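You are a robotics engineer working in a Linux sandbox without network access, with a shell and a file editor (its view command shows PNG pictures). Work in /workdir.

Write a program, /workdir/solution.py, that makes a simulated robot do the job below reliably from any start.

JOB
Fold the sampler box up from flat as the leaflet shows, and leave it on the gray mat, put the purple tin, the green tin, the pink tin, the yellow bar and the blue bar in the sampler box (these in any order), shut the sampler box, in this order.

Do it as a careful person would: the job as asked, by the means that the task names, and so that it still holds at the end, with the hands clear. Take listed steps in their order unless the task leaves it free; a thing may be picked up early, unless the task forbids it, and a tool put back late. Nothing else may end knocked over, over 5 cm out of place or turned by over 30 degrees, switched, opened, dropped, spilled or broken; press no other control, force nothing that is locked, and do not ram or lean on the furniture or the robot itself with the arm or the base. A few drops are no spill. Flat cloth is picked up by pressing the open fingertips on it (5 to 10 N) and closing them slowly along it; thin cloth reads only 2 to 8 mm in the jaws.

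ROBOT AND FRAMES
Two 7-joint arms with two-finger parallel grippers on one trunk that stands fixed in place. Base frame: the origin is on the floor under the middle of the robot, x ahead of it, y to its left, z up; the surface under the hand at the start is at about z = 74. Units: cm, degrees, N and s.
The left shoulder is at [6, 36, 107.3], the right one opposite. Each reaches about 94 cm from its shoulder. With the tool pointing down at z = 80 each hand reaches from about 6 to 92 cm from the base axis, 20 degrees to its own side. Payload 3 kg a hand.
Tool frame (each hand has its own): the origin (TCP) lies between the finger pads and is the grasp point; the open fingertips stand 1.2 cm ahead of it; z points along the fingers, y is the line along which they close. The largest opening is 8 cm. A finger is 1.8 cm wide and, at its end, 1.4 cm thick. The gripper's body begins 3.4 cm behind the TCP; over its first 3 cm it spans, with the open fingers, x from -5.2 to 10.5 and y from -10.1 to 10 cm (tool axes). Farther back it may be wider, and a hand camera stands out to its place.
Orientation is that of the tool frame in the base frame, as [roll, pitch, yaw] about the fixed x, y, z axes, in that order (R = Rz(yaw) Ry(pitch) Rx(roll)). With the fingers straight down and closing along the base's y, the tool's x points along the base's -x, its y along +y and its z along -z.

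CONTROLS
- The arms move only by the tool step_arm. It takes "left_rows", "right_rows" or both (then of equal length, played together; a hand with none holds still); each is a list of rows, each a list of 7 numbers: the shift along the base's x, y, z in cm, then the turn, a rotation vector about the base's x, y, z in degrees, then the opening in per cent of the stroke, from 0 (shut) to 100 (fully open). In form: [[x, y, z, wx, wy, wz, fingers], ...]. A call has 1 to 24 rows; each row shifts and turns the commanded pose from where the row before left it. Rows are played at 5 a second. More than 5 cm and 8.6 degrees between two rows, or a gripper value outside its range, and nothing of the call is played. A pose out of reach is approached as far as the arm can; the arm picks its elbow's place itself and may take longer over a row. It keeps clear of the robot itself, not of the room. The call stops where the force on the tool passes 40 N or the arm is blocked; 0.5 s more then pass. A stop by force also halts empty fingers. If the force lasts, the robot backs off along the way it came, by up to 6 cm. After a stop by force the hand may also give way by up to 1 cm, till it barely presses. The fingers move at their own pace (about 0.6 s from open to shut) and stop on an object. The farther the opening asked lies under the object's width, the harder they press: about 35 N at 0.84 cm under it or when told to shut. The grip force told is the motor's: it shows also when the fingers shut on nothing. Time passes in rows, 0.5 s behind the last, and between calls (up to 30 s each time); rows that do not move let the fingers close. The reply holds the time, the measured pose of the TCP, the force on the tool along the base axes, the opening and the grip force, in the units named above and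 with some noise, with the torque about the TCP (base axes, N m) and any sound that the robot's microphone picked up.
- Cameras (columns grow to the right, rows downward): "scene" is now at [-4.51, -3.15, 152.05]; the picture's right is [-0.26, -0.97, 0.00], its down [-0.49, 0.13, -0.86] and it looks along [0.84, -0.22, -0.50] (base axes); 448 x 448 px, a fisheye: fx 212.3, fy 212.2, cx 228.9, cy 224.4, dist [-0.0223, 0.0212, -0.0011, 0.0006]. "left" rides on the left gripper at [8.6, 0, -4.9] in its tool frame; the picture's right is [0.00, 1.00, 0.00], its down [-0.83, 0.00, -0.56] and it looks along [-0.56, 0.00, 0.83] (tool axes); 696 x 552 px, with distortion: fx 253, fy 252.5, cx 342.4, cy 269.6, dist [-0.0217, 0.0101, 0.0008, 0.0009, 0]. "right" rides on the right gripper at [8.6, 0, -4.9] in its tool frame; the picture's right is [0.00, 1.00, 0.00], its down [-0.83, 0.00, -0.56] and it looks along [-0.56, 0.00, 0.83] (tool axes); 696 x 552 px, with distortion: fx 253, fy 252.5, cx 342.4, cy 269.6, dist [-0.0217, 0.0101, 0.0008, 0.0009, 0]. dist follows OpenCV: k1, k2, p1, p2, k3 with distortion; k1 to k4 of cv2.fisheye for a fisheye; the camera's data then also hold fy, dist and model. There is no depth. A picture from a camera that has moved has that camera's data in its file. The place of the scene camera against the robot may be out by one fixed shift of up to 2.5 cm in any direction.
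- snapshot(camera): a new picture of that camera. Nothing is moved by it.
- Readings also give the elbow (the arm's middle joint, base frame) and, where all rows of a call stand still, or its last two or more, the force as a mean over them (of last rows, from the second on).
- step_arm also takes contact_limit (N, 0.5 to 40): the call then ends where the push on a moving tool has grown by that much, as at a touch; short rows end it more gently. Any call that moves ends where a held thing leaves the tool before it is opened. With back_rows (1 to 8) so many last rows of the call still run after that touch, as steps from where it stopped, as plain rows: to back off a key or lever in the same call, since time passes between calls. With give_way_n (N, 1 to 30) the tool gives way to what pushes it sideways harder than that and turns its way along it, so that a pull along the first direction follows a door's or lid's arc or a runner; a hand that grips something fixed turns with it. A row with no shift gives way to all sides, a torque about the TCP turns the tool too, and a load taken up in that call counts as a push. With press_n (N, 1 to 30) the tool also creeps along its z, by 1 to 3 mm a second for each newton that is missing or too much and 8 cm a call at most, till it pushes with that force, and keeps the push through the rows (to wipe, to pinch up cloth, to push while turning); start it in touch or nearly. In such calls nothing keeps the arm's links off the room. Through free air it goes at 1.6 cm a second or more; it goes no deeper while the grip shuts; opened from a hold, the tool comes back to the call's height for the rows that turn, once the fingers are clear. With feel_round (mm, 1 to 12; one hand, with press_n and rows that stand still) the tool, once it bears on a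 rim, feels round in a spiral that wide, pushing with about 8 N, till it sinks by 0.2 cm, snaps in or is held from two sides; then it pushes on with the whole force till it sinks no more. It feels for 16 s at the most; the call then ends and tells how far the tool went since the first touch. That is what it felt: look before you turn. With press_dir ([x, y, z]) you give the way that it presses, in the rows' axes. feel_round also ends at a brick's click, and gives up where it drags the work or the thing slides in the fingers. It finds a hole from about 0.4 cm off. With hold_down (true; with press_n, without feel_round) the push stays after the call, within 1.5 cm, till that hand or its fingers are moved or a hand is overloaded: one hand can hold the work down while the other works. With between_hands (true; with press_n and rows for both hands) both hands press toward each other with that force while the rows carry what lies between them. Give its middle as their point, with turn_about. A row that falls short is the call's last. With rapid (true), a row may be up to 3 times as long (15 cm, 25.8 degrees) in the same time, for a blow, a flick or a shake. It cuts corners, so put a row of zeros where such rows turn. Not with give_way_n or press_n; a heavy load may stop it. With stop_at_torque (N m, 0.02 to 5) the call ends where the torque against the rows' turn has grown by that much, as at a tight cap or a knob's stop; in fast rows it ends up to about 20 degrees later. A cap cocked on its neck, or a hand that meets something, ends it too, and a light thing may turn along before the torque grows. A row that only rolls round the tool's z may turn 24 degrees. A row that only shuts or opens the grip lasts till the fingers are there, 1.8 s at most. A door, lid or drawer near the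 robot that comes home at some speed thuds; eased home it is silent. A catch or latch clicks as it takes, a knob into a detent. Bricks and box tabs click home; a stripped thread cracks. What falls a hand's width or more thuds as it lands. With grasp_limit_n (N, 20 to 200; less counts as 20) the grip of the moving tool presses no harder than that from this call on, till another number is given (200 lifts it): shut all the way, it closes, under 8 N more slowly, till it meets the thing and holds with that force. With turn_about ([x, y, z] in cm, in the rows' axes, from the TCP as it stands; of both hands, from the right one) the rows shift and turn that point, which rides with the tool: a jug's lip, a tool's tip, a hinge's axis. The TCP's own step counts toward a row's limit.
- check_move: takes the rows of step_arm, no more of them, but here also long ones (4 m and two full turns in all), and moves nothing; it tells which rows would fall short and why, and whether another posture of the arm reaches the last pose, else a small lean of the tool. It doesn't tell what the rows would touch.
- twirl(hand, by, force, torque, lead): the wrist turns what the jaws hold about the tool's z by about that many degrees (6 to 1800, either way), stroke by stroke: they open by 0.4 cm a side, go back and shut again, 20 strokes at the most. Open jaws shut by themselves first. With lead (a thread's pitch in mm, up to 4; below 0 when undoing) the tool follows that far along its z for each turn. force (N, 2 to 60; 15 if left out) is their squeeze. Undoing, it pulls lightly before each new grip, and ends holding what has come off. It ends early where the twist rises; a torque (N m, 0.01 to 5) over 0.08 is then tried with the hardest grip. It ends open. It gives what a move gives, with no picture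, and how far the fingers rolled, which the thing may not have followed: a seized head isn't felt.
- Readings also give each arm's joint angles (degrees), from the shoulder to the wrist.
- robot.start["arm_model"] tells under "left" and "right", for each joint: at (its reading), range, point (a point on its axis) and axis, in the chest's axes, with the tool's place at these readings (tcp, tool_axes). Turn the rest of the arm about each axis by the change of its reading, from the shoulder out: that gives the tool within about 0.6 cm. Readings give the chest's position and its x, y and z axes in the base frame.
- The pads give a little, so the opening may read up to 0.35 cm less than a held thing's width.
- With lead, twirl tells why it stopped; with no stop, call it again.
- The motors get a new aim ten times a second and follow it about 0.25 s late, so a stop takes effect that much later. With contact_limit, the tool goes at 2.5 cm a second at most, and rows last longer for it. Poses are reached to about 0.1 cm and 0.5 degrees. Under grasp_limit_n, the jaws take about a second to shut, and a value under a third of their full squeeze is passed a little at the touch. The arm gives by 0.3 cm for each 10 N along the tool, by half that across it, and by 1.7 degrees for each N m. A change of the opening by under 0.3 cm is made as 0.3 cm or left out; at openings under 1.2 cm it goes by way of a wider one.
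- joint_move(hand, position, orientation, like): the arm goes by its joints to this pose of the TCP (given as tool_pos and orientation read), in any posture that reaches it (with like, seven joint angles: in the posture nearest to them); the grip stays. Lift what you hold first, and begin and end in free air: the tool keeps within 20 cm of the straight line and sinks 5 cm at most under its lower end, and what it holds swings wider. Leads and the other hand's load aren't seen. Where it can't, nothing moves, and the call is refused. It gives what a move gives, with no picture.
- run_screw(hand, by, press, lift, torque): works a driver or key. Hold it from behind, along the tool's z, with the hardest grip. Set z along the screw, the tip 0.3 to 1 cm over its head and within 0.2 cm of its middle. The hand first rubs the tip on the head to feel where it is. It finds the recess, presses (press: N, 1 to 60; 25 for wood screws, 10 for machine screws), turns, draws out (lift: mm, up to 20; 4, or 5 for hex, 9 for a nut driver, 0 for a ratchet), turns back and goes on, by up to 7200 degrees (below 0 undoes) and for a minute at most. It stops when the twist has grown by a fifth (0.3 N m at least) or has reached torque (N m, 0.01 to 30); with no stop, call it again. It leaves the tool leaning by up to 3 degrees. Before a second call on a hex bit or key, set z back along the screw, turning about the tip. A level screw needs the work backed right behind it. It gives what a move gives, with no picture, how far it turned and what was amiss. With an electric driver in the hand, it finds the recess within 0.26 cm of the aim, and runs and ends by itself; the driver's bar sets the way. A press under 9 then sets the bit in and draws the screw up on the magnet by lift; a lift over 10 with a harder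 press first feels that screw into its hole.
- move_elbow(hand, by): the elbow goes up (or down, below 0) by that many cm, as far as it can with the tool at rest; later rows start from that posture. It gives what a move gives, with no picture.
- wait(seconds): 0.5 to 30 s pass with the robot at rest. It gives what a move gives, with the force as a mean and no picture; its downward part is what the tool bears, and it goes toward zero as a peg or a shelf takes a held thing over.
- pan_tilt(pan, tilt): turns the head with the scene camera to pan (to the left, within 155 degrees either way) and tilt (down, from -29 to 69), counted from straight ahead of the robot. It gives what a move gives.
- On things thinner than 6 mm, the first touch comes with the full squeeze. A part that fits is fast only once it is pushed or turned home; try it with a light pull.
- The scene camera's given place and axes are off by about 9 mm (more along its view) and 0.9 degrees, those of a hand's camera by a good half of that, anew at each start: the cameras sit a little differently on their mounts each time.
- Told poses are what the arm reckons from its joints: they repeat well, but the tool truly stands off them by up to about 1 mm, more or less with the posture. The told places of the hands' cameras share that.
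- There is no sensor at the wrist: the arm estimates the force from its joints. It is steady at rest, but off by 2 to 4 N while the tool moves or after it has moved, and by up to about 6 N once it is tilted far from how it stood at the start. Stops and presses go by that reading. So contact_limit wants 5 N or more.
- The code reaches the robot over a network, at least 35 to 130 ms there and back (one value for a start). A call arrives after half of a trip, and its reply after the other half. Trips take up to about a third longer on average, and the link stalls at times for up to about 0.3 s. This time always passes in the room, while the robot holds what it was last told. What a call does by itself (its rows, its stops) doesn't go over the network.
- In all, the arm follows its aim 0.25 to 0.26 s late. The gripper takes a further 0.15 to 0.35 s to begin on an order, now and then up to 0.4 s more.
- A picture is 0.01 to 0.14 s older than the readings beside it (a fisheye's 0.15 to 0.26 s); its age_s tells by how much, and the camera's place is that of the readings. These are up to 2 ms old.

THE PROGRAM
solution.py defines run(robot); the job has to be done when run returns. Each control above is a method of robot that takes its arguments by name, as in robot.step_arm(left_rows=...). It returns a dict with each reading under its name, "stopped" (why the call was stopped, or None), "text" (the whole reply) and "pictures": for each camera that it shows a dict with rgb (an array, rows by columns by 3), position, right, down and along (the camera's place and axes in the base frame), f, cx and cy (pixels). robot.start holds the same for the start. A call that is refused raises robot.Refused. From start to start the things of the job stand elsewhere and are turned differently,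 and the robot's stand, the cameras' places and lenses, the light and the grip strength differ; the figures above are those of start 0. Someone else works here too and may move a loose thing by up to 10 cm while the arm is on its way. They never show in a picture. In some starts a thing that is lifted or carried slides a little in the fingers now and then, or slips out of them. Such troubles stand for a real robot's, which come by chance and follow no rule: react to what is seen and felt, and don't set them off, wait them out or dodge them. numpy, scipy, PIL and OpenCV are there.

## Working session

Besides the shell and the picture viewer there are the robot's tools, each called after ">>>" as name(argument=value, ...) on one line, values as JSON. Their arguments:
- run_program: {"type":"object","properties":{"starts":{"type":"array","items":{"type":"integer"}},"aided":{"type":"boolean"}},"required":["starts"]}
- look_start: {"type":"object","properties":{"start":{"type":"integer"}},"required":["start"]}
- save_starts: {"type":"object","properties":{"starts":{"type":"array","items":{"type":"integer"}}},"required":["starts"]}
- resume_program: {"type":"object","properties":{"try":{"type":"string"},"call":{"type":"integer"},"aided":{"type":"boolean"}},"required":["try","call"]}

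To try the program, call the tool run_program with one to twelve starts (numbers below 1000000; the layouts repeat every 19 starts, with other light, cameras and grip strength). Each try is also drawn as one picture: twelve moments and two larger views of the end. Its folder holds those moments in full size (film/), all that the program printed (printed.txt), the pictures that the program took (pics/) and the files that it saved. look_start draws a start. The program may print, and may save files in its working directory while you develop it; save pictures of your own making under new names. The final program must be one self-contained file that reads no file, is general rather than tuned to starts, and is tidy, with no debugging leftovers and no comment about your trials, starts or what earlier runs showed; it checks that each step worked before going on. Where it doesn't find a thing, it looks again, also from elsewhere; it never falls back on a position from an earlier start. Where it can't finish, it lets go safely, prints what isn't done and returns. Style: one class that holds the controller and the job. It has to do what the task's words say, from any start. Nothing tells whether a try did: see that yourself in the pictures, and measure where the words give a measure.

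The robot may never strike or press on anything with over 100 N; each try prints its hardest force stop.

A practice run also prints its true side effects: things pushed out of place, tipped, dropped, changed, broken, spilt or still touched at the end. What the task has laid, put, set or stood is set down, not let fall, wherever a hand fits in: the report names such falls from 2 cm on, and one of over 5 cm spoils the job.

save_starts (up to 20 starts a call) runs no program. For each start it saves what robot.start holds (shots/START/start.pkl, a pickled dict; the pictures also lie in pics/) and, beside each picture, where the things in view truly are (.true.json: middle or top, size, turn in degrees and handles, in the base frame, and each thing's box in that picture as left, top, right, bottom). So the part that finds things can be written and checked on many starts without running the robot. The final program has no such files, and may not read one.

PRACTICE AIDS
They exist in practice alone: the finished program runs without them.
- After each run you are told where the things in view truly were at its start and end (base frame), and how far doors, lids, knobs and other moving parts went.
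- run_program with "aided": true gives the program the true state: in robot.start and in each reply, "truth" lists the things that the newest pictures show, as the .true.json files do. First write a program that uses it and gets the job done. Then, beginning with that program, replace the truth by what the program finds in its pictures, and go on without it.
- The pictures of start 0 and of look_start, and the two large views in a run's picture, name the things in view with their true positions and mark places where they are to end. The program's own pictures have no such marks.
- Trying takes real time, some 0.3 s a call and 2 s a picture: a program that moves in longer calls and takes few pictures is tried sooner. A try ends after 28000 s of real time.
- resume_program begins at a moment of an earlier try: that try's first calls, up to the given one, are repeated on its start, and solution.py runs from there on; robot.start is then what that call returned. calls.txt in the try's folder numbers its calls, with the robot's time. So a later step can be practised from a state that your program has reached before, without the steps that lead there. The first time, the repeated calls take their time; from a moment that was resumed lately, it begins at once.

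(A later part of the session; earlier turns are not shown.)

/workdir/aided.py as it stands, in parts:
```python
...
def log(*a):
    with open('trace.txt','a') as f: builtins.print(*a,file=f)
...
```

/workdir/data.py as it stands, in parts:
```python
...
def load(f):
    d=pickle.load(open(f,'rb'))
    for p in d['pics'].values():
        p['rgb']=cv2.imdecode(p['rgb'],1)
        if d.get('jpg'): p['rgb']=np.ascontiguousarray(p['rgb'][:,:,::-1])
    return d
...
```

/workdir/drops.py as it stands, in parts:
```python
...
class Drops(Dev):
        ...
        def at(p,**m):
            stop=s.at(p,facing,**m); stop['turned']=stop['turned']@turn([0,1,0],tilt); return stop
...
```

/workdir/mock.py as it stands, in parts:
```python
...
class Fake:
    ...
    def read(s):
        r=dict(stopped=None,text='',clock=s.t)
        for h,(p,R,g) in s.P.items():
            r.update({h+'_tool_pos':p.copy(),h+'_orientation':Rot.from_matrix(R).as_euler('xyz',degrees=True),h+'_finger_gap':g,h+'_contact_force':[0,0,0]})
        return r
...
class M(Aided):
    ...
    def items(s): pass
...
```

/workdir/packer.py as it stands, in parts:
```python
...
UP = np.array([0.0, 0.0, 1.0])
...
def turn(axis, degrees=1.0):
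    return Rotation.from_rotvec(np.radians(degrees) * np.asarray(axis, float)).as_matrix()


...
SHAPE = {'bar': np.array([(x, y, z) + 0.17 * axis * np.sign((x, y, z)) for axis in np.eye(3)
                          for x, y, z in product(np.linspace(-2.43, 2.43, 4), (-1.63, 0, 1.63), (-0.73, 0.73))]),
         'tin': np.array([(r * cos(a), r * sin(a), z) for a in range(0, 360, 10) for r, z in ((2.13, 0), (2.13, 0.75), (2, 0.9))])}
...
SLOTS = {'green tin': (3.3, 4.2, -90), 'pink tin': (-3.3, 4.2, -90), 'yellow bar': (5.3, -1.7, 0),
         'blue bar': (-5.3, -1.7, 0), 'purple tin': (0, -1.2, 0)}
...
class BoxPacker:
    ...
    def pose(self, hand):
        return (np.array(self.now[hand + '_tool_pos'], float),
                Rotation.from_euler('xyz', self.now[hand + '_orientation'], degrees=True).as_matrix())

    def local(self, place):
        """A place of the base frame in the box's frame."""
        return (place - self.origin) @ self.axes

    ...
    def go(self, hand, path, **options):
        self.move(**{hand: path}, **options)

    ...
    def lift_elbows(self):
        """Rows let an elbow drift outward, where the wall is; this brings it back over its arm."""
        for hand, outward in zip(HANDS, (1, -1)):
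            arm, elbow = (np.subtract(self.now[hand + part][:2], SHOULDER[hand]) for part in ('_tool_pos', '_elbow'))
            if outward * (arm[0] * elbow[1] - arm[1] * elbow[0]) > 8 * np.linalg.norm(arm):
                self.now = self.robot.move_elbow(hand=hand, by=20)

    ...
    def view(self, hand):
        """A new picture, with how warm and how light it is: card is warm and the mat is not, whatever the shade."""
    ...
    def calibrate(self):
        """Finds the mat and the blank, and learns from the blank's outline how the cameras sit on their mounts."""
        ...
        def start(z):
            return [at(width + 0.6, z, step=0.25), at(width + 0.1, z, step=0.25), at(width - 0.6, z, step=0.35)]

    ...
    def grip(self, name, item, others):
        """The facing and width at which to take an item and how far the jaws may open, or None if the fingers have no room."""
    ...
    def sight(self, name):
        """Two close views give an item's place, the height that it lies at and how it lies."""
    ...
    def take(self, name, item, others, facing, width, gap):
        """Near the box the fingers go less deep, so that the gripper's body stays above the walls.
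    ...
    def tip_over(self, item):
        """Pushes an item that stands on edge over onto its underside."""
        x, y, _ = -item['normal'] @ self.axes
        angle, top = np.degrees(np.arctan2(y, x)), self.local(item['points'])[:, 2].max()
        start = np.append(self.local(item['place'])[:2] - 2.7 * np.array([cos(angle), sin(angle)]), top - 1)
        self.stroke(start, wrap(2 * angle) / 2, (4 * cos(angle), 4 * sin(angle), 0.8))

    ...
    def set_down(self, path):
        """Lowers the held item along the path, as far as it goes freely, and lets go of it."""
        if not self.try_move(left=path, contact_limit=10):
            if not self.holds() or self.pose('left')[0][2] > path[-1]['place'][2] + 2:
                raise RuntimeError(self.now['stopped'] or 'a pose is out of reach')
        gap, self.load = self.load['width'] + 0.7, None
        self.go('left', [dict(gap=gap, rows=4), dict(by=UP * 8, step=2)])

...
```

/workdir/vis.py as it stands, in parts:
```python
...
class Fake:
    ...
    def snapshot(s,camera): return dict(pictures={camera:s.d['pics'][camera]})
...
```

View /workdir/pics/c.png

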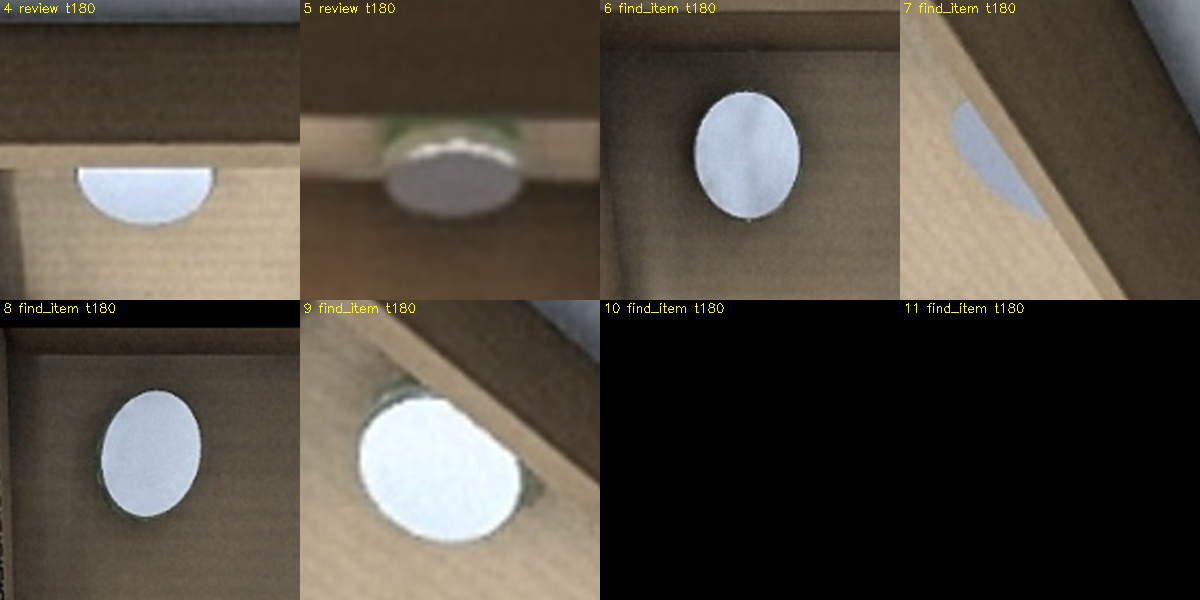

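View /workdir/pics/t.png

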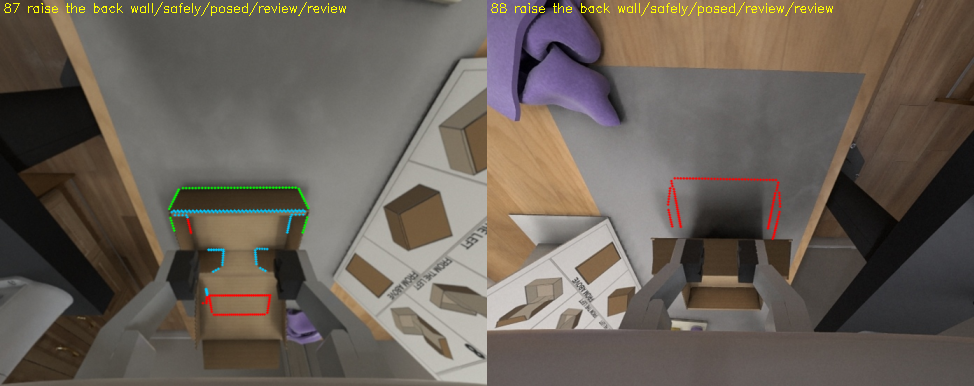

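```bash
cd /workdir && cat >> drops.py <<'E'
class Flip(Dev):
    """Turns a tin onto its lid and photographs it on several grounds."""
    def true_item(s,name):
        c=np.array(s.T[name]['centre']); sh=SHAPE['tin']
        return dict(place=c-.9*UP,middle=c,normal=UP,tilt=0,points=np.vstack([sh,-sh])+c,misfit=0)
    def others(s,name): return s.local(np.vstack([s.true_item(n)['points'] for n in SLOTS if n!=name]))
    def shots(s,name):
        x,y,_=s.local(np.array(s.T[name]['centre']))
        for p,f in(((x+1,y+9.5,22),-90),((x,y+5,9.5),0),((x,y,8),0),((x,y,8),-90)):
            s.go('left',[s.at(p,f,gap=8)]); s.lift_elbows(); s.view('left')
    def go_on(s,name,seed):
        g=np.random.default_rng(seed); s.step='flip '+name; s.calibrate(); s.go('right',[s.at((0,33,18),90)])
        for k in range(10):
            t=s.T[name]; log('  lies',s.local(np.array(t['centre'])).round(1),t['tilt'])
            if t['tilt']>170: break
            item,others=s.sight(name)
            if item['tilt']>75: s.tip_over({**item,'normal':-item['normal']})
            else:
                s.take(name,item,others,*s.grip(name,item,others))
                stop=s.at((0,-14,7),-60); stop['turned']=stop['turned']@turn([0,1,0],g.uniform(35,50))
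                s.go('left',[s.at((0,-14,10),-60),stop]); s.load=None; s.go('left',[dict(gap=7,rows=5),dict(by=UP*8)]); s.lost=s.pose('left')[0][:2]
            s.go('left',[s.at((0,-8,20),-90)]); s.robot.snapshot(camera='left')
        else: return
        b=[t for n,t in s.T.items() if 'board' in n][0]; s.step='shots '+name
        home=s.local(np.array(s.home))
        for spot in (None,(*home[:2],1.0),(14,-20,0),(0,-2,.3)):
            if spot:
                it,ot=s.true_item(name),s.others(name); s.take(name,it,ot,*s.grip(name,it,ot))
                s.go('left',[s.at((*spot[:2],8),0)]); s.set_down([s.at((*spot[:2],spot[2]+s.load['below']+.1),0,step=.5)]); s.robot.snapshot(camera='left')
            s.shots(name)
E
python3 - <<'E'
from kin import *
from packer import *
# which way does a positive turn about the tool's y lean the hand?
R=np.diag([1.,-1,-1])@turn([0,1,0],40); print('camera at',(R@[8.6,0,-4.9]).round(1))
E
cat > solution.py <<'E'
import sys
sys.path.insert(0,'/workdir')
from drops import *
def run(robot):
    s=Flip(robot); k=int(abs(robot.start['right_tool_pos'][0]*100)); name=['green tin','pink tin','purple tin'][k%3]
    s.calibrate_=s.calibrate
    def cal(): s.calibrate_(); s.home=s.T[name]['centre']
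    s.calibrate=cal
    s.go_on(name,k)
E
```

```text
camera at [3.4 0.  9.3]
```

>>> run_program(starts=[1,2,3,5,8,12], aided=true)

```text
start 1: the program crashed; ended at 104 s after 66 calls; force stops 0; side effects: sample tin1 is still touched; sample tin1 was dropped, not set down; green tin was let fall 7 cm into its place; picture: runs/062_start1/film.png
truly, at the start (base frame, cm): sampler box middle [63.4, -13.1, 74.2], turned -176.0 degrees; gray mat top [62.1, -11.0, 74.0], turned -90.0 degrees; purple tin middle [78.3, 31.3, 75.9], turned -42.0 degrees; sampler box inside top [63.4, -13.3, 74.3], turned -176.0 degrees; green tin middle [72.2, 24.6, 75.9], turned -42.0 degrees; pink tin middle [66.1, 18.0, 75.9], turned -42.0 degrees; yellow bar middle [70.0, 33.5, 75.9], turned -42.0 degrees; blue bar middle [63.2, 26.1, 75.9], turned -42.0 degrees; sampler box front wall middle [62.6, -3.0, 74.2], turned to -0.0 degrees (shut 90.0, open 0.0); sampler box left side middle [75.1, -12.2, 74.2], turned to -0.0 degrees (shut 90.0, open 0.0); sampler box wall top middle [62.4, -0.1, 74.2], turned to -0.0 degrees (shut 90.0, open 0.0); box leaflet middle [90.1, -11.0, 87.3], turned -90.0 degrees; sampler box left front ear middle [74.3, -2.1, 74.2], turned to -0.0 degrees (shut 90.0, open 0.0); cream prep board middle [69.5, 27.1, 74.5], turned -42.0 degrees; sampler box back wall middle [64.1, -23.3, 74.2], turned to -0.0 degrees (shut 90.0, open 0.0); sampler box inner wall middle [62.1, 2.8, 74.2], turned to -0.0 degrees (shut 90.0, open 0.0)
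truly, at the end (base frame, cm): sampler box middle [63.3, -13.1, 74.2], turned -176.0 degrees; gray mat top [62.1, -11.0, 74.0], turned -90.0 degrees; sampler box inside top [63.4, -13.3, 74.3], turned -176.0 degrees; green tin middle [61.7, 1.3, 81.8], turned 82.0 degrees; pink tin middle [66.1, 18.0, 75.9], turned -42.0 degrees; yellow bar middle [70.0, 33.5, 75.9], turned -42.0 degrees; blue bar middle [63.2, 26.1, 75.9], turned -42.0 degrees; sampler box wall top middle [62.3, 0.0, 74.2], turned to -0.1 degrees (shut 90.0, open 0.0); sampler box inner wall middle [62.1, 2.8, 74.2], turned to 0.2 degrees (shut 90.0, open 0.0); sampler box front wall middle [62.6, -2.9, 74.2], turned to -0.2 degrees (shut 90.0, open 0.0); sampler box right front ear middle [50.8, -3.8, 74.2], turned to 0.0 degrees (shut 90.0, open 0.0); sampler box left front ear middle [74.3, -2.0, 74.2], turned to 0.0 degrees (shut 90.0, open 0.0); sampler box lid flap middle [65.6, -42.3, 74.2], turned to 0.0 degrees (shut 90.0, open 0.0); sampler box right side middle [51.6, -14.0, 74.2], turned to 0.0 degrees (shut 90.0, open 0.0); sampler box left side middle [75.1, -12.2, 74.2], turned to 0.0 degrees (shut 90.0, open 0.0); sampler box lid middle [64.9, -33.0, 74.2], turned to -0.0 degrees (shut 90.0, open 0.0)
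truly, parts that move: sampler box front wall turns from 90 (shut) to 0 (open) degrees: -0 at the start, -0.4 to 0.1 on the way, -0.2 at the end; sampler box left side turns from 90 (shut) to 0 (open) degrees: -0 at the start, -0 to -0 on the way, 0 at the end; sampler box wall top turns from 90 (shut) to 0 (open) degrees: -0 at the start, -0.1 to -0 on the way, -0.1 at the end; sampler box left front ear turns from 90 (shut) to 0 (open) degrees: -0 at the start, -0 to -0 on the way, 0 at the end; sampler box back wall turns from 90 (shut) to 0 (open) degrees: -0 at the start, -0 to -0 on the way, -0 at the end; sampler box inner wall turns from 90 (shut) to 0 (open) degrees: -0 at the start, -0.1 to 0.4 on the way, 0.2 at the end; sampler box right lid wing turns from 90 (shut) to 0 (open) degrees: 0 at the start, 0 to 0 on the way, 0 at the end; sampler box lid flap turns from 90 (shut) to 0 (open) degrees: 0 at the start, 0 to 0 on the way, 0 at the end
Traceback (most recent call last):
  File "solution.py", line 9, in run
    s.go_on(name,k)
    ~~~~~~~^^^^^^^^
  File "/workdir/drops.py", line 48, in go_on
    s.go('left',[s.at((0,-14,10),-60),stop]); s.load=None; s.go('left',[dict(gap=7,rows=5),dict(by=UP*8)]); s.lost=s.pose('left')[0][:2]
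    ~~~~^^^^^^^^^^^^^^^^^^^^^^^^^^^^^^^^^^^^
  File "/workdir/packer.py", line 256, in go
    self.move(**{hand: path}, **options)
    ~~~~~~~~~^^^^^^^^^^^^^^^^^^^^^^^^^^^
  File "/workdir/packer.py", line 253, in move
    raise RuntimeError(self.now['stopped'] or 'a pose is out of reach')
RuntimeError: a pose is out of reach

start 2: the program ran to its end; ended at 256 s after 153 calls; force stops 0; side effects: sample tin1 was dropped, not set down; green tin was let fall 5 cm into its place; picture: runs/062_start2/film.png
truly, at the start (base frame, cm): sampler box middle [63.7, -1.6, 74.2], turned 172.0 degrees; gray mat top [62.1, -1.0, 74.0], turned -90.0 degrees; purple tin middle [74.1, 40.3, 75.9], turned -54.0 degrees; sampler box inside top [63.7, -1.7, 74.3], turned 172.0 degrees; green tin middle [66.8, 34.9, 75.9], turned -54.0 degrees; pink tin middle [59.6, 29.6, 75.9], turned -54.0 degrees; yellow bar middle [66.4, 44.0, 75.9], turned -54.0 degrees; blue bar middle [58.3, 38.1, 75.9], turned -54.0 degrees; sampler box back wall middle [62.4, -11.7, 74.2], turned to -0.0 degrees (shut 90.0, open 0.0); sampler box left back ear middle [74.0, -13.2, 74.2], turned to 0.0 degrees (shut 90.0, open 0.0); sampler box lid middle [61.1, -21.3, 74.2], turned to 0.0 degrees (shut 90.0, open 0.0); sampler box left lid wing middle [71.7, -23.1, 74.2], turned to 0.0 degrees (shut 90.0, open 0.0); sampler box left side middle [75.4, -3.1, 74.2], turned to -0.0 degrees (shut 90.0, open 0.0); sampler box right back ear middle [50.8, -10.1, 74.2], turned to 0.0 degrees (shut 90.0, open 0.0); box leaflet middle [90.1, -1.0, 87.3], turned -90.0 degrees; sampler box right lid wing middle [50.4, -20.3, 74.2], turned to 0.0 degrees (shut 90.0, open 0.0)
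truly, at the end (base frame, cm): sampler box middle [63.7, -1.4, 74.2], turned 173.0 degrees; gray mat top [62.1, -1.0, 74.0], turned -90.0 degrees; purple tin middle [74.1, 40.3, 75.9], turned -54.0 degrees; sampler box inside top [63.7, -1.6, 74.3], turned 173.0 degrees; green tin middle [64.5, 14.9, 75.2], turned 60.0 degrees; pink tin middle [59.6, 29.6, 75.9], turned -54.0 degrees; yellow bar middle [66.4, 44.0, 75.9], turned -54.0 degrees; blue bar middle [58.3, 38.1, 75.9], turned -54.0 degrees; sampler box lid flap middle [59.9, -30.4, 74.2], turned to 0.0 degrees (shut 90.0, open 0.0); sampler box front wall middle [65.0, 8.7, 74.2], turned to -0.0 degrees (shut 90.0, open 0.0); sampler box wall top middle [65.4, 11.6, 74.2], turned to -0.0 degrees (shut 90.0, open 0.0); sampler box inner wall middle [65.8, 14.4, 74.2], turned to 0.1 degrees (shut 90.0, open 0.0); sampler box lid middle [61.1, -21.2, 74.2], turned to 0.0 degrees (shut 90.0, open 0.0); sampler box left front ear middle [76.6, 7.2, 74.2], turned to -0.0 degrees (shut 90.0, open 0.0); sampler box right front ear middle [53.4, 10.2, 74.2], turned to -0.0 degrees (shut 90.0, open 0.0); sampler box right lid wing middle [50.4, -20.2, 74.2], turned to 0.0 degrees (shut 90.0, open 0.0)
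truly, parts that move: sampler box back wall turns from 90 (shut) to 0 (open) degrees: -0 at the start, -0 to -0 on the way, -0 at the end; sampler box left back ear turns from 90 (shut) to 0 (open) degrees: 0 at the start, 0 to 0 on the way, 0 at the end; sampler box lid turns from 90 (shut) to 0 (open) degrees: 0 at the start, 0 to 0 on the way, 0 at the end; sampler box left lid wing turns from 90 (shut) to 0 (open) degrees: 0 at the start, 0 to 0 on the way, 0 at the end; sampler box left side turns from 90 (shut) to 0 (open) degrees: -0 at the start, -0 to 0.6 on the way, 0.6 at the end; sampler box right back ear turns from 90 (shut) to 0 (open) degrees: 0 at the start, 0 to 0 on the way, 0 at the end; sampler box right lid wing turns from 90 (shut) to 0 (open) degrees: 0 at the start, 0 to 0 on the way, 0 at the end; sampler box lid flap turns from 90 (shut) to 0 (open) degrees: 0 at the start, 0 to 0 on the way, 0 at the end

start 3: the program ran to its end; ended at 248 s after 153 calls; force stops 0; side effects: sample tin1 was dropped, not set down; green tin was let fall 6 cm into its place; picture: runs/062_start3/film.png
truly, at the start (base frame, cm): sampler box middle [52.3, -12.8, 74.2], turned -179.0 degrees; gray mat top [52.1, -6.0, 74.0], turned -90.0 degrees; purple tin middle [62.1, 22.3, 75.9], turned -172.0 degrees; sampler box inside top [52.3, -12.9, 74.3], turned -179.0 degrees; green tin middle [60.9, 31.2, 75.9], turned -172.0 degrees; pink tin middle [59.6, 40.1, 75.9], turned -172.0 degrees; yellow bar middle [69.1, 27.3, 75.9], turned -172.0 degrees; blue bar middle [67.7, 37.2, 75.9], turned -172.0 degrees; box leaflet middle [80.1, -6.0, 87.3], turned -90.0 degrees; sampler box left side middle [64.0, -12.6, 74.2], turned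 to -0.0 degrees (shut 90.0, open 0.0); sampler box left back ear middle [64.2, -22.7, 74.2], turned to 0.0 degrees (shut 90.0, open 0.0); sampler box left front ear middle [63.8, -2.4, 74.2], turned to -0.0 degrees (shut 90.0, open 0.0); cream prep board middle [64.5, 31.7, 74.5], turned -172.0 degrees; sampler box back wall middle [52.5, -23.0, 74.2], turned to -0.0 degrees (shut 90.0, open 0.0); sampler box left lid wing middle [63.4, -32.9, 74.2], turned to 0.0 degrees (shut 90.0, open 0.0); sampler box front wall middle [52.1, -2.6, 74.2], turned to -0.0 degrees (shut 90.0, open 0.0)
truly, at the end (base frame, cm): sampler box middle [52.2, -12.7, 74.2], turned -179.0 degrees; gray mat top [52.1, -6.0, 74.0], turned -90.0 degrees; purple tin middle [62.1, 22.3, 75.9], turned -172.0 degrees; sampler box inside top [52.2, -12.8, 74.3], turned -179.0 degrees; green tin middle [50.1, 4.5, 75.2], turned -61.0 degrees; pink tin middle [59.6, 40.1, 75.9], turned -172.0 degrees; yellow bar middle [69.1, 27.3, 75.9], turned -172.0 degrees; blue bar middle [67.7, 37.2, 75.9], turned -172.0 degrees; sampler box lid flap middle [52.8, -42.0, 74.2], turned to 0.0 degrees (shut 90.0, open 0.0); sampler box front wall middle [52.0, -2.5, 74.2], turned to -0.0 degrees (shut 90.0, open 0.0); sampler box wall top middle [52.0, 0.4, 74.2], turned to -0.1 degrees (shut 90.0, open 0.0); sampler box inner wall middle [51.9, 3.3, 74.2], turned to -0.0 degrees (shut 90.0, open 0.0); sampler box lid middle [52.6, -32.6, 74.2], turned to 0.0 degrees (shut 90.0, open 0.0); sampler box left front ear middle [63.8, -2.3, 74.2], turned to 0.0 degrees (shut 90.0, open 0.0); sampler box right front ear middle [40.3, -2.7, 74.2], turned to 0.0 degrees (shut 90.0, open 0.0); sampler box right lid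 wing middle [41.9, -33.2, 74.2], turned to 0.0 degrees (shut 90.0, open 0.0)
truly, parts that move: sampler box left side turns from 90 (shut) to 0 (open) degrees: -0 at the start, -0 to 0.1 on the way, 0.1 at the end; sampler box left back ear turns from 90 (shut) to 0 (open) degrees: 0 at the start, 0 to 0 on the way, 0 at the end; sampler box left front ear turns from 90 (shut) to 0 (open) degrees: -0 at the start, -0 to -0 on the way, 0 at the end; sampler box back wall turns from 90 (shut) to 0 (open) degrees: -0 at the start, -0 to -0 on the way, -0 at the end; sampler box left lid wing turns from 90 (shut) to 0 (open) degrees: 0 at the start, 0 to 0 on the way, 0 at the end; sampler box front wall turns from 90 (shut) to 0 (open) degrees: -0 at the start, -0.1 to 0.1 on the way, -0 at the end; sampler box lid flap turns from 90 (shut) to 0 (open) degrees: 0 at the start, 0 to 0 on the way, 0 at the end; sampler box lid turns from 90 (shut) to 0 (open) degrees: 0 at the start, 0 to 0 on the way, 0 at the end

start 5: the program ran to its end; ended at 258 s after 154 calls; force stops 0; side effects: sample tin2 was dropped, not set down; pink tin was let fall 5 cm into its place; picture: runs/062_start5/film.png
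truly, at the start (base frame, cm): sampler box middle [56.4, -6.2, 74.2], turned -155.0 degrees; gray mat top [62.1, -11.0, 74.0], turned -90.0 degrees; purple tin middle [63.0, 32.2, 75.9], turned 75.0 degrees; sampler box inside top [56.4, -6.4, 74.3], turned -155.0 degrees; green tin middle [71.7, 29.8, 75.9], turned 75.0 degrees; pink tin middle [80.4, 27.5, 75.9], turned 75.0 degrees; yellow bar middle [64.9, 23.8, 75.9], turned 75.0 degrees; blue bar middle [74.6, 21.2, 75.9], turned 75.0 degrees; sampler box back wall middle [60.7, -15.5, 74.2], turned to -0.0 degrees (shut 90.0, open 0.0); sampler box lid middle [64.8, -24.3, 74.2], turned to 0.0 degrees (shut 90.0, open 0.0); sampler box left back ear middle [71.3, -10.4, 74.2], turned to 0.0 degrees (shut 90.0, open 0.0); sampler box left lid wing middle [74.7, -20.0, 74.2], turned to 0.0 degrees (shut 90.0, open 0.0); sampler box right back ear middle [50.0, -20.4, 74.2], turned to 0.0 degrees (shut 90.0, open 0.0); sampler box right lid wing middle [55.3, -29.2, 74.2], turned to 0.0 degrees (shut 90.0, open 0.0); sampler box lid flap middle [68.8, -32.7, 74.2], turned to 0.0 degrees (shut 90.0, open 0.0); sampler box left side middle [67.0, -1.2, 74.2], turned to -0.0 degrees (shut 90.0, open 0.0)
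truly, at the end (base frame, cm): sampler box middle [56.3, -6.2, 74.2], turned -155.0 degrees; gray mat top [62.1, -11.0, 74.0], turned -90.0 degrees; purple tin middle [63.0, 32.2, 75.9], turned 75.0 degrees; sampler box inside top [56.4, -6.3, 74.3], turned -155.0 degrees; green tin middle [71.7, 29.8, 75.9], turned 75.0 degrees; pink tin middle [46.6, 9.2, 75.2], turned -153.0 degrees; yellow bar middle [64.9, 23.8, 75.9], turned 75.0 degrees; blue bar middle [74.6, 21.2, 75.9], turned 75.0 degrees; sampler box lid flap middle [68.8, -32.7, 74.2], turned to 0.0 degrees (shut 90.0, open 0.0); sampler box front wall middle [51.9, 3.1, 74.2], turned to -0.0 degrees (shut 90.0, open 0.0); sampler box wall top middle [50.7, 5.7, 74.2], turned to -0.2 degrees (shut 90.0, open 0.0); sampler box inner wall middle [49.5, 8.3, 74.2], turned to 0.2 degrees (shut 90.0, open 0.0); sampler box lid middle [64.8, -24.2, 74.2], turned to 0.0 degrees (shut 90.0, open 0.0); sampler box left front ear middle [62.6, 8.0, 74.2], turned to 0.1 degrees (shut 90.0, open 0.0); sampler box right front ear middle [41.3, -2.0, 74.2], turned to 0.1 degrees (shut 90.0, open 0.0); sampler box left lid wing middle [74.7, -20.0, 74.2], turned to 0.0 degrees (shut 90.0, open 0.0)
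truly, parts that move: sampler box back wall turns from 90 (shut) to 0 (open) degrees: -0 at the start, -0 to -0 on the way, -0 at the end; sampler box lid turns from 90 (shut) to 0 (open) degrees: 0 at the start, 0 to 0 on the way, 0 at the end; sampler box left back ear turns from 90 (shut) to 0 (open) degrees: 0 at the start, 0 to 0 on the way, 0 at the end; sampler box left lid wing turns from 90 (shut) to 0 (open) degrees: 0 at the start, 0 to 0 on the way, 0 at the end; sampler box right back ear turns from 90 (shut) to 0 (open) degrees: 0 at the start, 0 to 0 on the way, 0 at the end; sampler box right lid wing turns from 90 (shut) to 0 (open) degrees: 0 at the start, 0 to 0 on the way, 0 at the end; sampler box lid flap turns from 90 (shut) to 0 (open) degrees: 0 at the start, 0 to 0 on the way, 0 at the end; sampler box left side turns from 90 (shut) to 0 (open) degrees: -0 at the start, -0 to -0 on the way, 0 at the end

start 8: the program ran to its end; ended at 251 s after 153 calls; force stops 0; side effects: sample tin0 was dropped, not set down; purple tin was let fall 5 cm into its place; picture: runs/062_start8/film.png
truly, at the start (base frame, cm): sampler box middle [58.5, -7.8, 74.2], turned 174.0 degrees; gray mat top [57.1, -6.0, 74.0], turned -90.0 degrees; purple tin middle [58.8, 23.8, 75.9], turned -125.0 degrees; sampler box inside top [58.5, -7.9, 74.3], turned 174.0 degrees; green tin middle [51.4, 29.0, 75.9], turned -125.0 degrees; pink tin middle [44.1, 34.1, 75.9], turned -125.0 degrees; yellow bar middle [59.9, 32.3, 75.9], turned -125.0 degrees; blue bar middle [51.7, 38.0, 75.9], turned -125.0 degrees; cream prep board middle [53.6, 32.0, 74.5], turned -125.0 degrees; sampler box back wall middle [57.3, -17.9, 74.2], turned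 to -0.0 degrees (shut 90.0, open 0.0); sampler box right side middle [46.8, -6.4, 74.2], turned to -0.0 degrees (shut 90.0, open 0.0); sampler box right back ear middle [45.7, -16.5, 74.2], turned to 0.0 degrees (shut 90.0, open 0.0); sampler box left side middle [70.2, -9.1, 74.2], turned to -0.0 degrees (shut 90.0, open 0.0); sampler box front wall middle [59.6, 2.4, 74.2], turned to -0.0 degrees (shut 90.0, open 0.0); sampler box left back ear middle [69.0, -19.2, 74.2], turned to 0.0 degrees (shut 90.0, open 0.0); sampler box lid middle [56.2, -27.6, 74.2], turned to 0.0 degrees (shut 90.0, open 0.0)
truly, at the end (base frame, cm): sampler box middle [58.5, -7.7, 74.2], turned 174.0 degrees; gray mat top [57.1, -6.0, 74.0], turned -90.0 degrees; purple tin middle [58.9, 8.7, 75.2], turned -35.0 degrees; sampler box inside top [58.4, -7.8, 74.3], turned 174.0 degrees; green tin middle [51.4, 29.0, 75.9], turned -125.0 degrees; pink tin middle [44.1, 34.1, 75.9], turned -125.0 degrees; yellow bar middle [59.9, 32.3, 75.9], turned -125.0 degrees; blue bar middle [51.7, 38.0, 75.9], turned -125.0 degrees; sampler box lid flap middle [55.2, -36.8, 74.2], turned to 0.0 degrees (shut 90.0, open 0.0); sampler box front wall middle [59.6, 2.4, 74.2], turned to -0.1 degrees (shut 90.0, open 0.0); sampler box wall top middle [59.9, 5.3, 74.2], turned to -0.1 degrees (shut 90.0, open 0.0); sampler box inner wall middle [60.2, 8.2, 74.2], turned to 0.2 degrees (shut 90.0, open 0.0); sampler box lid middle [56.2, -27.5, 74.2], turned to -0.0 degrees (shut 90.0, open 0.0); sampler box left front ear middle [71.3, 1.1, 74.2], turned to 0.0 degrees (shut 90.0, open 0.0); sampler box right front ear middle [47.9, 3.7, 74.2], turned to 0.1 degrees (shut 90.0, open 0.0); sampler box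 right lid wing middle [45.5, -26.7, 74.2], turned to 0.0 degrees (shut 90.0, open 0.0)
truly, parts that move: sampler box back wall turns from 90 (shut) to 0 (open) degrees: -0 at the start, -0 to -0 on the way, -0 at the end; sampler box right side turns from 90 (shut) to 0 (open) degrees: -0 at the start, -0 to -0 on the way, 0 at the end; sampler box right back ear turns from 90 (shut) to 0 (open) degrees: 0 at the start, 0 to 0 on the way, 0 at the end; sampler box left side turns from 90 (shut) to 0 (open) degrees: -0 at the start, -0 to 0.1 on the way, 0.1 at the end; sampler box front wall turns from 90 (shut) to 0 (open) degrees: -0 at the start, -0.5 to 0.1 on the way, -0.1 at the end; sampler box left back ear turns from 90 (shut) to 0 (open) degrees: 0 at the start, 0 to 0 on the way, 0 at the end; sampler box lid turns from 90 (shut) to 0 (open) degrees: 0 at the start, 0 to 0 on the way, -0 at the end; sampler box lid flap turns from 90 (shut) to 0 (open) degrees: 0 at the start, 0 to 0 on the way, 0 at the end

start 12: the program crashed; ended at 132 s after 81 calls; force stops 0; side effects: sample tin2 was dropped, not set down; pink tin was let fall 6 cm into its place; picture: runs/062_start12/film.png
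truly, at the start (base frame, cm): sampler box middle [63.9, -7.5, 74.2], turned 154.0 degrees; gray mat top [67.1, -1.0, 74.0], turned -90.0 degrees; purple tin middle [62.6, 33.2, 75.9], turned 136.0 degrees; sampler box inside top [63.8, -7.6, 74.3], turned 154.0 degrees; green tin middle [68.8, 39.7, 75.9], turned 136.0 degrees; pink tin middle [75.1, 46.2, 75.9], turned 136.0 degrees; yellow bar middle [70.9, 30.8, 75.9], turned 136.0 degrees; blue bar middle [77.8, 38.0, 75.9], turned 136.0 degrees; sampler box right side middle [53.3, -2.3, 74.2], turned to 0.0 degrees (shut 90.0, open 0.0); sampler box right back ear middle [48.9, -11.5, 74.2], turned to 0.0 degrees (shut 90.0, open 0.0); sampler box right front ear middle [57.8, 6.8, 74.2], turned to -0.0 degrees (shut 90.0, open 0.0); sampler box back wall middle [59.4, -16.7, 74.2], turned to -0.0 degrees (shut 90.0, open 0.0); sampler box right lid wing middle [45.3, -21.0, 74.2], turned to 0.0 degrees (shut 90.0, open 0.0); sampler box front wall middle [68.3, 1.7, 74.2], turned to -0.0 degrees (shut 90.0, open 0.0); sampler box wall top middle [69.6, 4.3, 74.2], turned to -0.0 degrees (shut 90.0, open 0.0); sampler box lid middle [55.1, -25.4, 74.2], turned to -0.0 degrees (shut 90.0, open 0.0)
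truly, at the end (base frame, cm): sampler box middle [63.9, -7.5, 74.2], turned 154.0 degrees; gray mat top [67.1, -1.0, 74.0], turned -90.0 degrees; purple tin middle [62.6, 33.2, 75.9], turned 136.0 degrees; sampler box inside top [63.8, -7.6, 74.3], turned 154.0 degrees; green tin middle [68.8, 39.7, 75.9], turned 136.0 degrees; pink tin middle [69.7, 7.7, 75.2], turned -156.0 degrees; yellow bar middle [70.9, 30.8, 75.9], turned 136.0 degrees; sampler box wall top middle [69.6, 4.3, 74.2], turned to -0.1 degrees (shut 90.0, open 0.0); sampler box inner wall middle [70.9, 6.9, 74.2], turned to 0.3 degrees (shut 90.0, open 0.0); sampler box front wall middle [68.3, 1.7, 74.2], turned to -0.3 degrees (shut 90.0, open 0.0); sampler box right front ear middle [57.8, 6.8, 74.2], turned to 0.1 degrees (shut 90.0, open 0.0); sampler box left front ear middle [78.9, -3.5, 74.2], turned to 0.1 degrees (shut 90.0, open 0.0); sampler box lid flap middle [51.0, -33.8, 74.2], turned to 0.0 degrees (shut 90.0, open 0.0); sampler box right side middle [53.3, -2.3, 74.2], turned to 0.0 degrees (shut 90.0, open 0.0); sampler box left side middle [74.4, -12.6, 74.2], turned to 0.0 degrees (shut 90.0, open 0.0); sampler box lid middle [55.1, -25.4, 74.2], turned to 0.0 degrees (shut 90.0, open 0.0)
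truly, parts that move: sampler box right side turns from 90 (shut) to 0 (open) degrees: 0 at the start, 0 to 0 on the way, 0 at the end; sampler box right back ear turns from 90 (shut) to 0 (open) degrees: 0 at the start, 0 to 0 on the way, 0 at the end; sampler box right front ear turns from 90 (shut) to 0 (open) degrees: -0 at the start, -0 to 0.1 on the way, 0.1 at the end; sampler box back wall turns from 90 (shut) to 0 (open) degrees: -0 at the start, -0 to -0 on the way, -0 at the end; sampler box right lid wing turns from 90 (shut) to 0 (open) degrees: 0 at the start, 0 to 0 on the way, -0 at the end; sampler box front wall turns from 90 (shut) to 0 (open) degrees: -0 at the start, -0.3 to 0.1 on the way, -0.3 at the end; sampler box wall top turns from 90 (shut) to 0 (open) degrees: -0 at the start, -0.3 to -0 on the way, -0.1 at the end; sampler box lid turns from 90 (shut) to 0 (open) degrees: -0 at the start, -0 to -0 on the way, 0 at the end
Traceback (most recent call last):
  File "solution.py", line 9, in run
    s.go_on(name,k)
    ~~~~~~~^^^^^^^^
  File "/workdir/drops.py", line 48, in go_on
    s.go('left',[s.at((0,-14,10),-60),stop]); s.load=None; s.go('left',[dict(gap=7,rows=5),dict(by=UP*8)]); s.lost=s.pose('left')[0][:2]
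                                                           ~~~~^^^^^^^^^^^^^^^^^^^^^^^^^^^^^^^^^^^^^^^^^^^
  File "/workdir/packer.py", line 256, in go
    self.move(**{hand: path}, **options)
    ~~~~~~~~~^^^^^^^^^^^^^^^^^^^^^^^^^^^
  File "/workdir/packer.py", line 253, in move
    raise RuntimeError(self.now['stopped'] or 'a pose is out of reach')
RuntimeError: a pose is out of reach
```

```bash
cd /workdir && for r in runs/062*; do echo $r; grep "lies\|STOP" $r/trace.txt | cut -c1-60 | tr '\n' ';'; echo; ls $r/look* | wc -l; done
```

```text
runs/062_start1
  lies [-11.9 -37.    1.9] 0;  lies [  1.9 -17.3   1.2] 0;  lies [  1.1 -16.2   1.2] 0;  lies [  1.6 -16.8   1.2] 0;
20
runs/062_start12
  lies [ 13.4 -53.4   1.9] 0;  lies [  1.7 -16.9   1.2] 0;  lies [  1.5 -16.4   1.2] 0;  lies [  1.8 -17.1   1.2] 0;  lies [  1.6 -16.9   1.2] 0;
23
runs/062_start2
  lies [  1.8 -36.6   1.9] 0;  lies [  1.4 -16.3   1.2] 0;  lies [  1.7 -17.1   1.2] 0;  lies [  1.5 -16.4   1.2] 0;  lies [  1.3 -16.5   1.2] 0;  lies [  1.5 -16.7   1.2] 0;  lies [  1.5 -16.3   1.2] 0;  lies [  1.6 -17.    1.2] 0;  lies [  2.  -17.4   1.2] 0;  lies [  1.8 -17.2   1.2] 0;
38
runs/062_start3
  lies [ -9.5 -43.8   1.9] 0;  lies [  1.4 -16.4   1.2] 0;  lies [  1.8 -17.1   1.2] 0;  lies [  1.4 -16.9   1.2] 0;  lies [  1.5 -16.8   1.2] 0;  lies [  1.5 -16.9   1.2] 0;  lies [  2.1 -17.6   1.2] 0;  lies [  1.6 -17.2   1.2] 0;  lies [  1.5 -16.8   1.2] 0;  lies [  1.8 -17.1   1.2] 0;
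38
runs/062_start5
  lies [-36.1 -20.3   1.9] 0;  lies [  1.4 -16.4   1.2] 0;  lies [  1.5 -16.6   1.2] 0;  lies [  1.6 -16.8   1.2] 0;  lies [  1.4 -16.    1.2] 0;  lies [  1.7 -16.9   1.2] 0;  lies [  1.4 -16.4   1.2] 0;  lies [  1.5 -16.5   1.2] 0;  lies [  1.7 -17.    1.2] 0;  lies [  1.8 -16.8   1.2] 0;
38
runs/062_start8
  lies [  3.2 -31.6   1.9] 0;  lies [  1.5 -16.6   1.2] 0;  lies [  1.9 -17.2   1.2] 0;  lies [  1.4 -16.9   1.2] 0;  lies [  1.7 -17.    1.2] 0;  lies [  1.9 -17.4   1.2] 0;  lies [  1.5 -16.4   1.2] 0;  lies [  1.3 -16.6   1.2] 0;  lies [  2.1 -18.2   1.2] 0;  lies [  1.8 -16.8   1.2] 0;
38
```

```bash
cd /workdir && python3 - <<'E'
t=open('drops.py').read()
a=t.index("                s.take(name,item,others,*s.grip(name,item,others))\n"); b=t.index("            s.go('left',[s.at((0,-8,20),-90)])")
t=t[:a]+'''                def lean(p,a,**m):
                    stop=s.at(np.add(p,(0,0,-1.2)),-90,**m); stop['turned']=stop['turned']@turn([0,1,0],a); return stop
                s.take(name,item,others,*s.grip(name,item,others))
                s.go('left',[s.at((0,-6,8),-90)]); s.set_down([s.at((0,-6,.4+s.load['below']),-90,step=.5)])
                s.go('left',[lean((0,-6,6),42,gap=7),lean((0,-6,1.45),42,step=.5),dict(gap=0,rows=7),lean((0,-6,5),42),lean((0,-6,5),-32),lean((0,-6,2.85),-32,step=.3),dict(gap=6,rows=6),dict(by=UP*9,step=1)])
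                s.lost=s.pose('left')[0][:2]
'''+t[b:]
t=t.replace("for k in range(10):","for k in range(5):").replace("            if item['tilt']>75: s.tip_over","            if item['tilt']>60: s.tip_over").replace("(0,-2,.3))","(0,-3,.3))")
open('drops.py','w').write(t)
E
```

```text
(no output)
```

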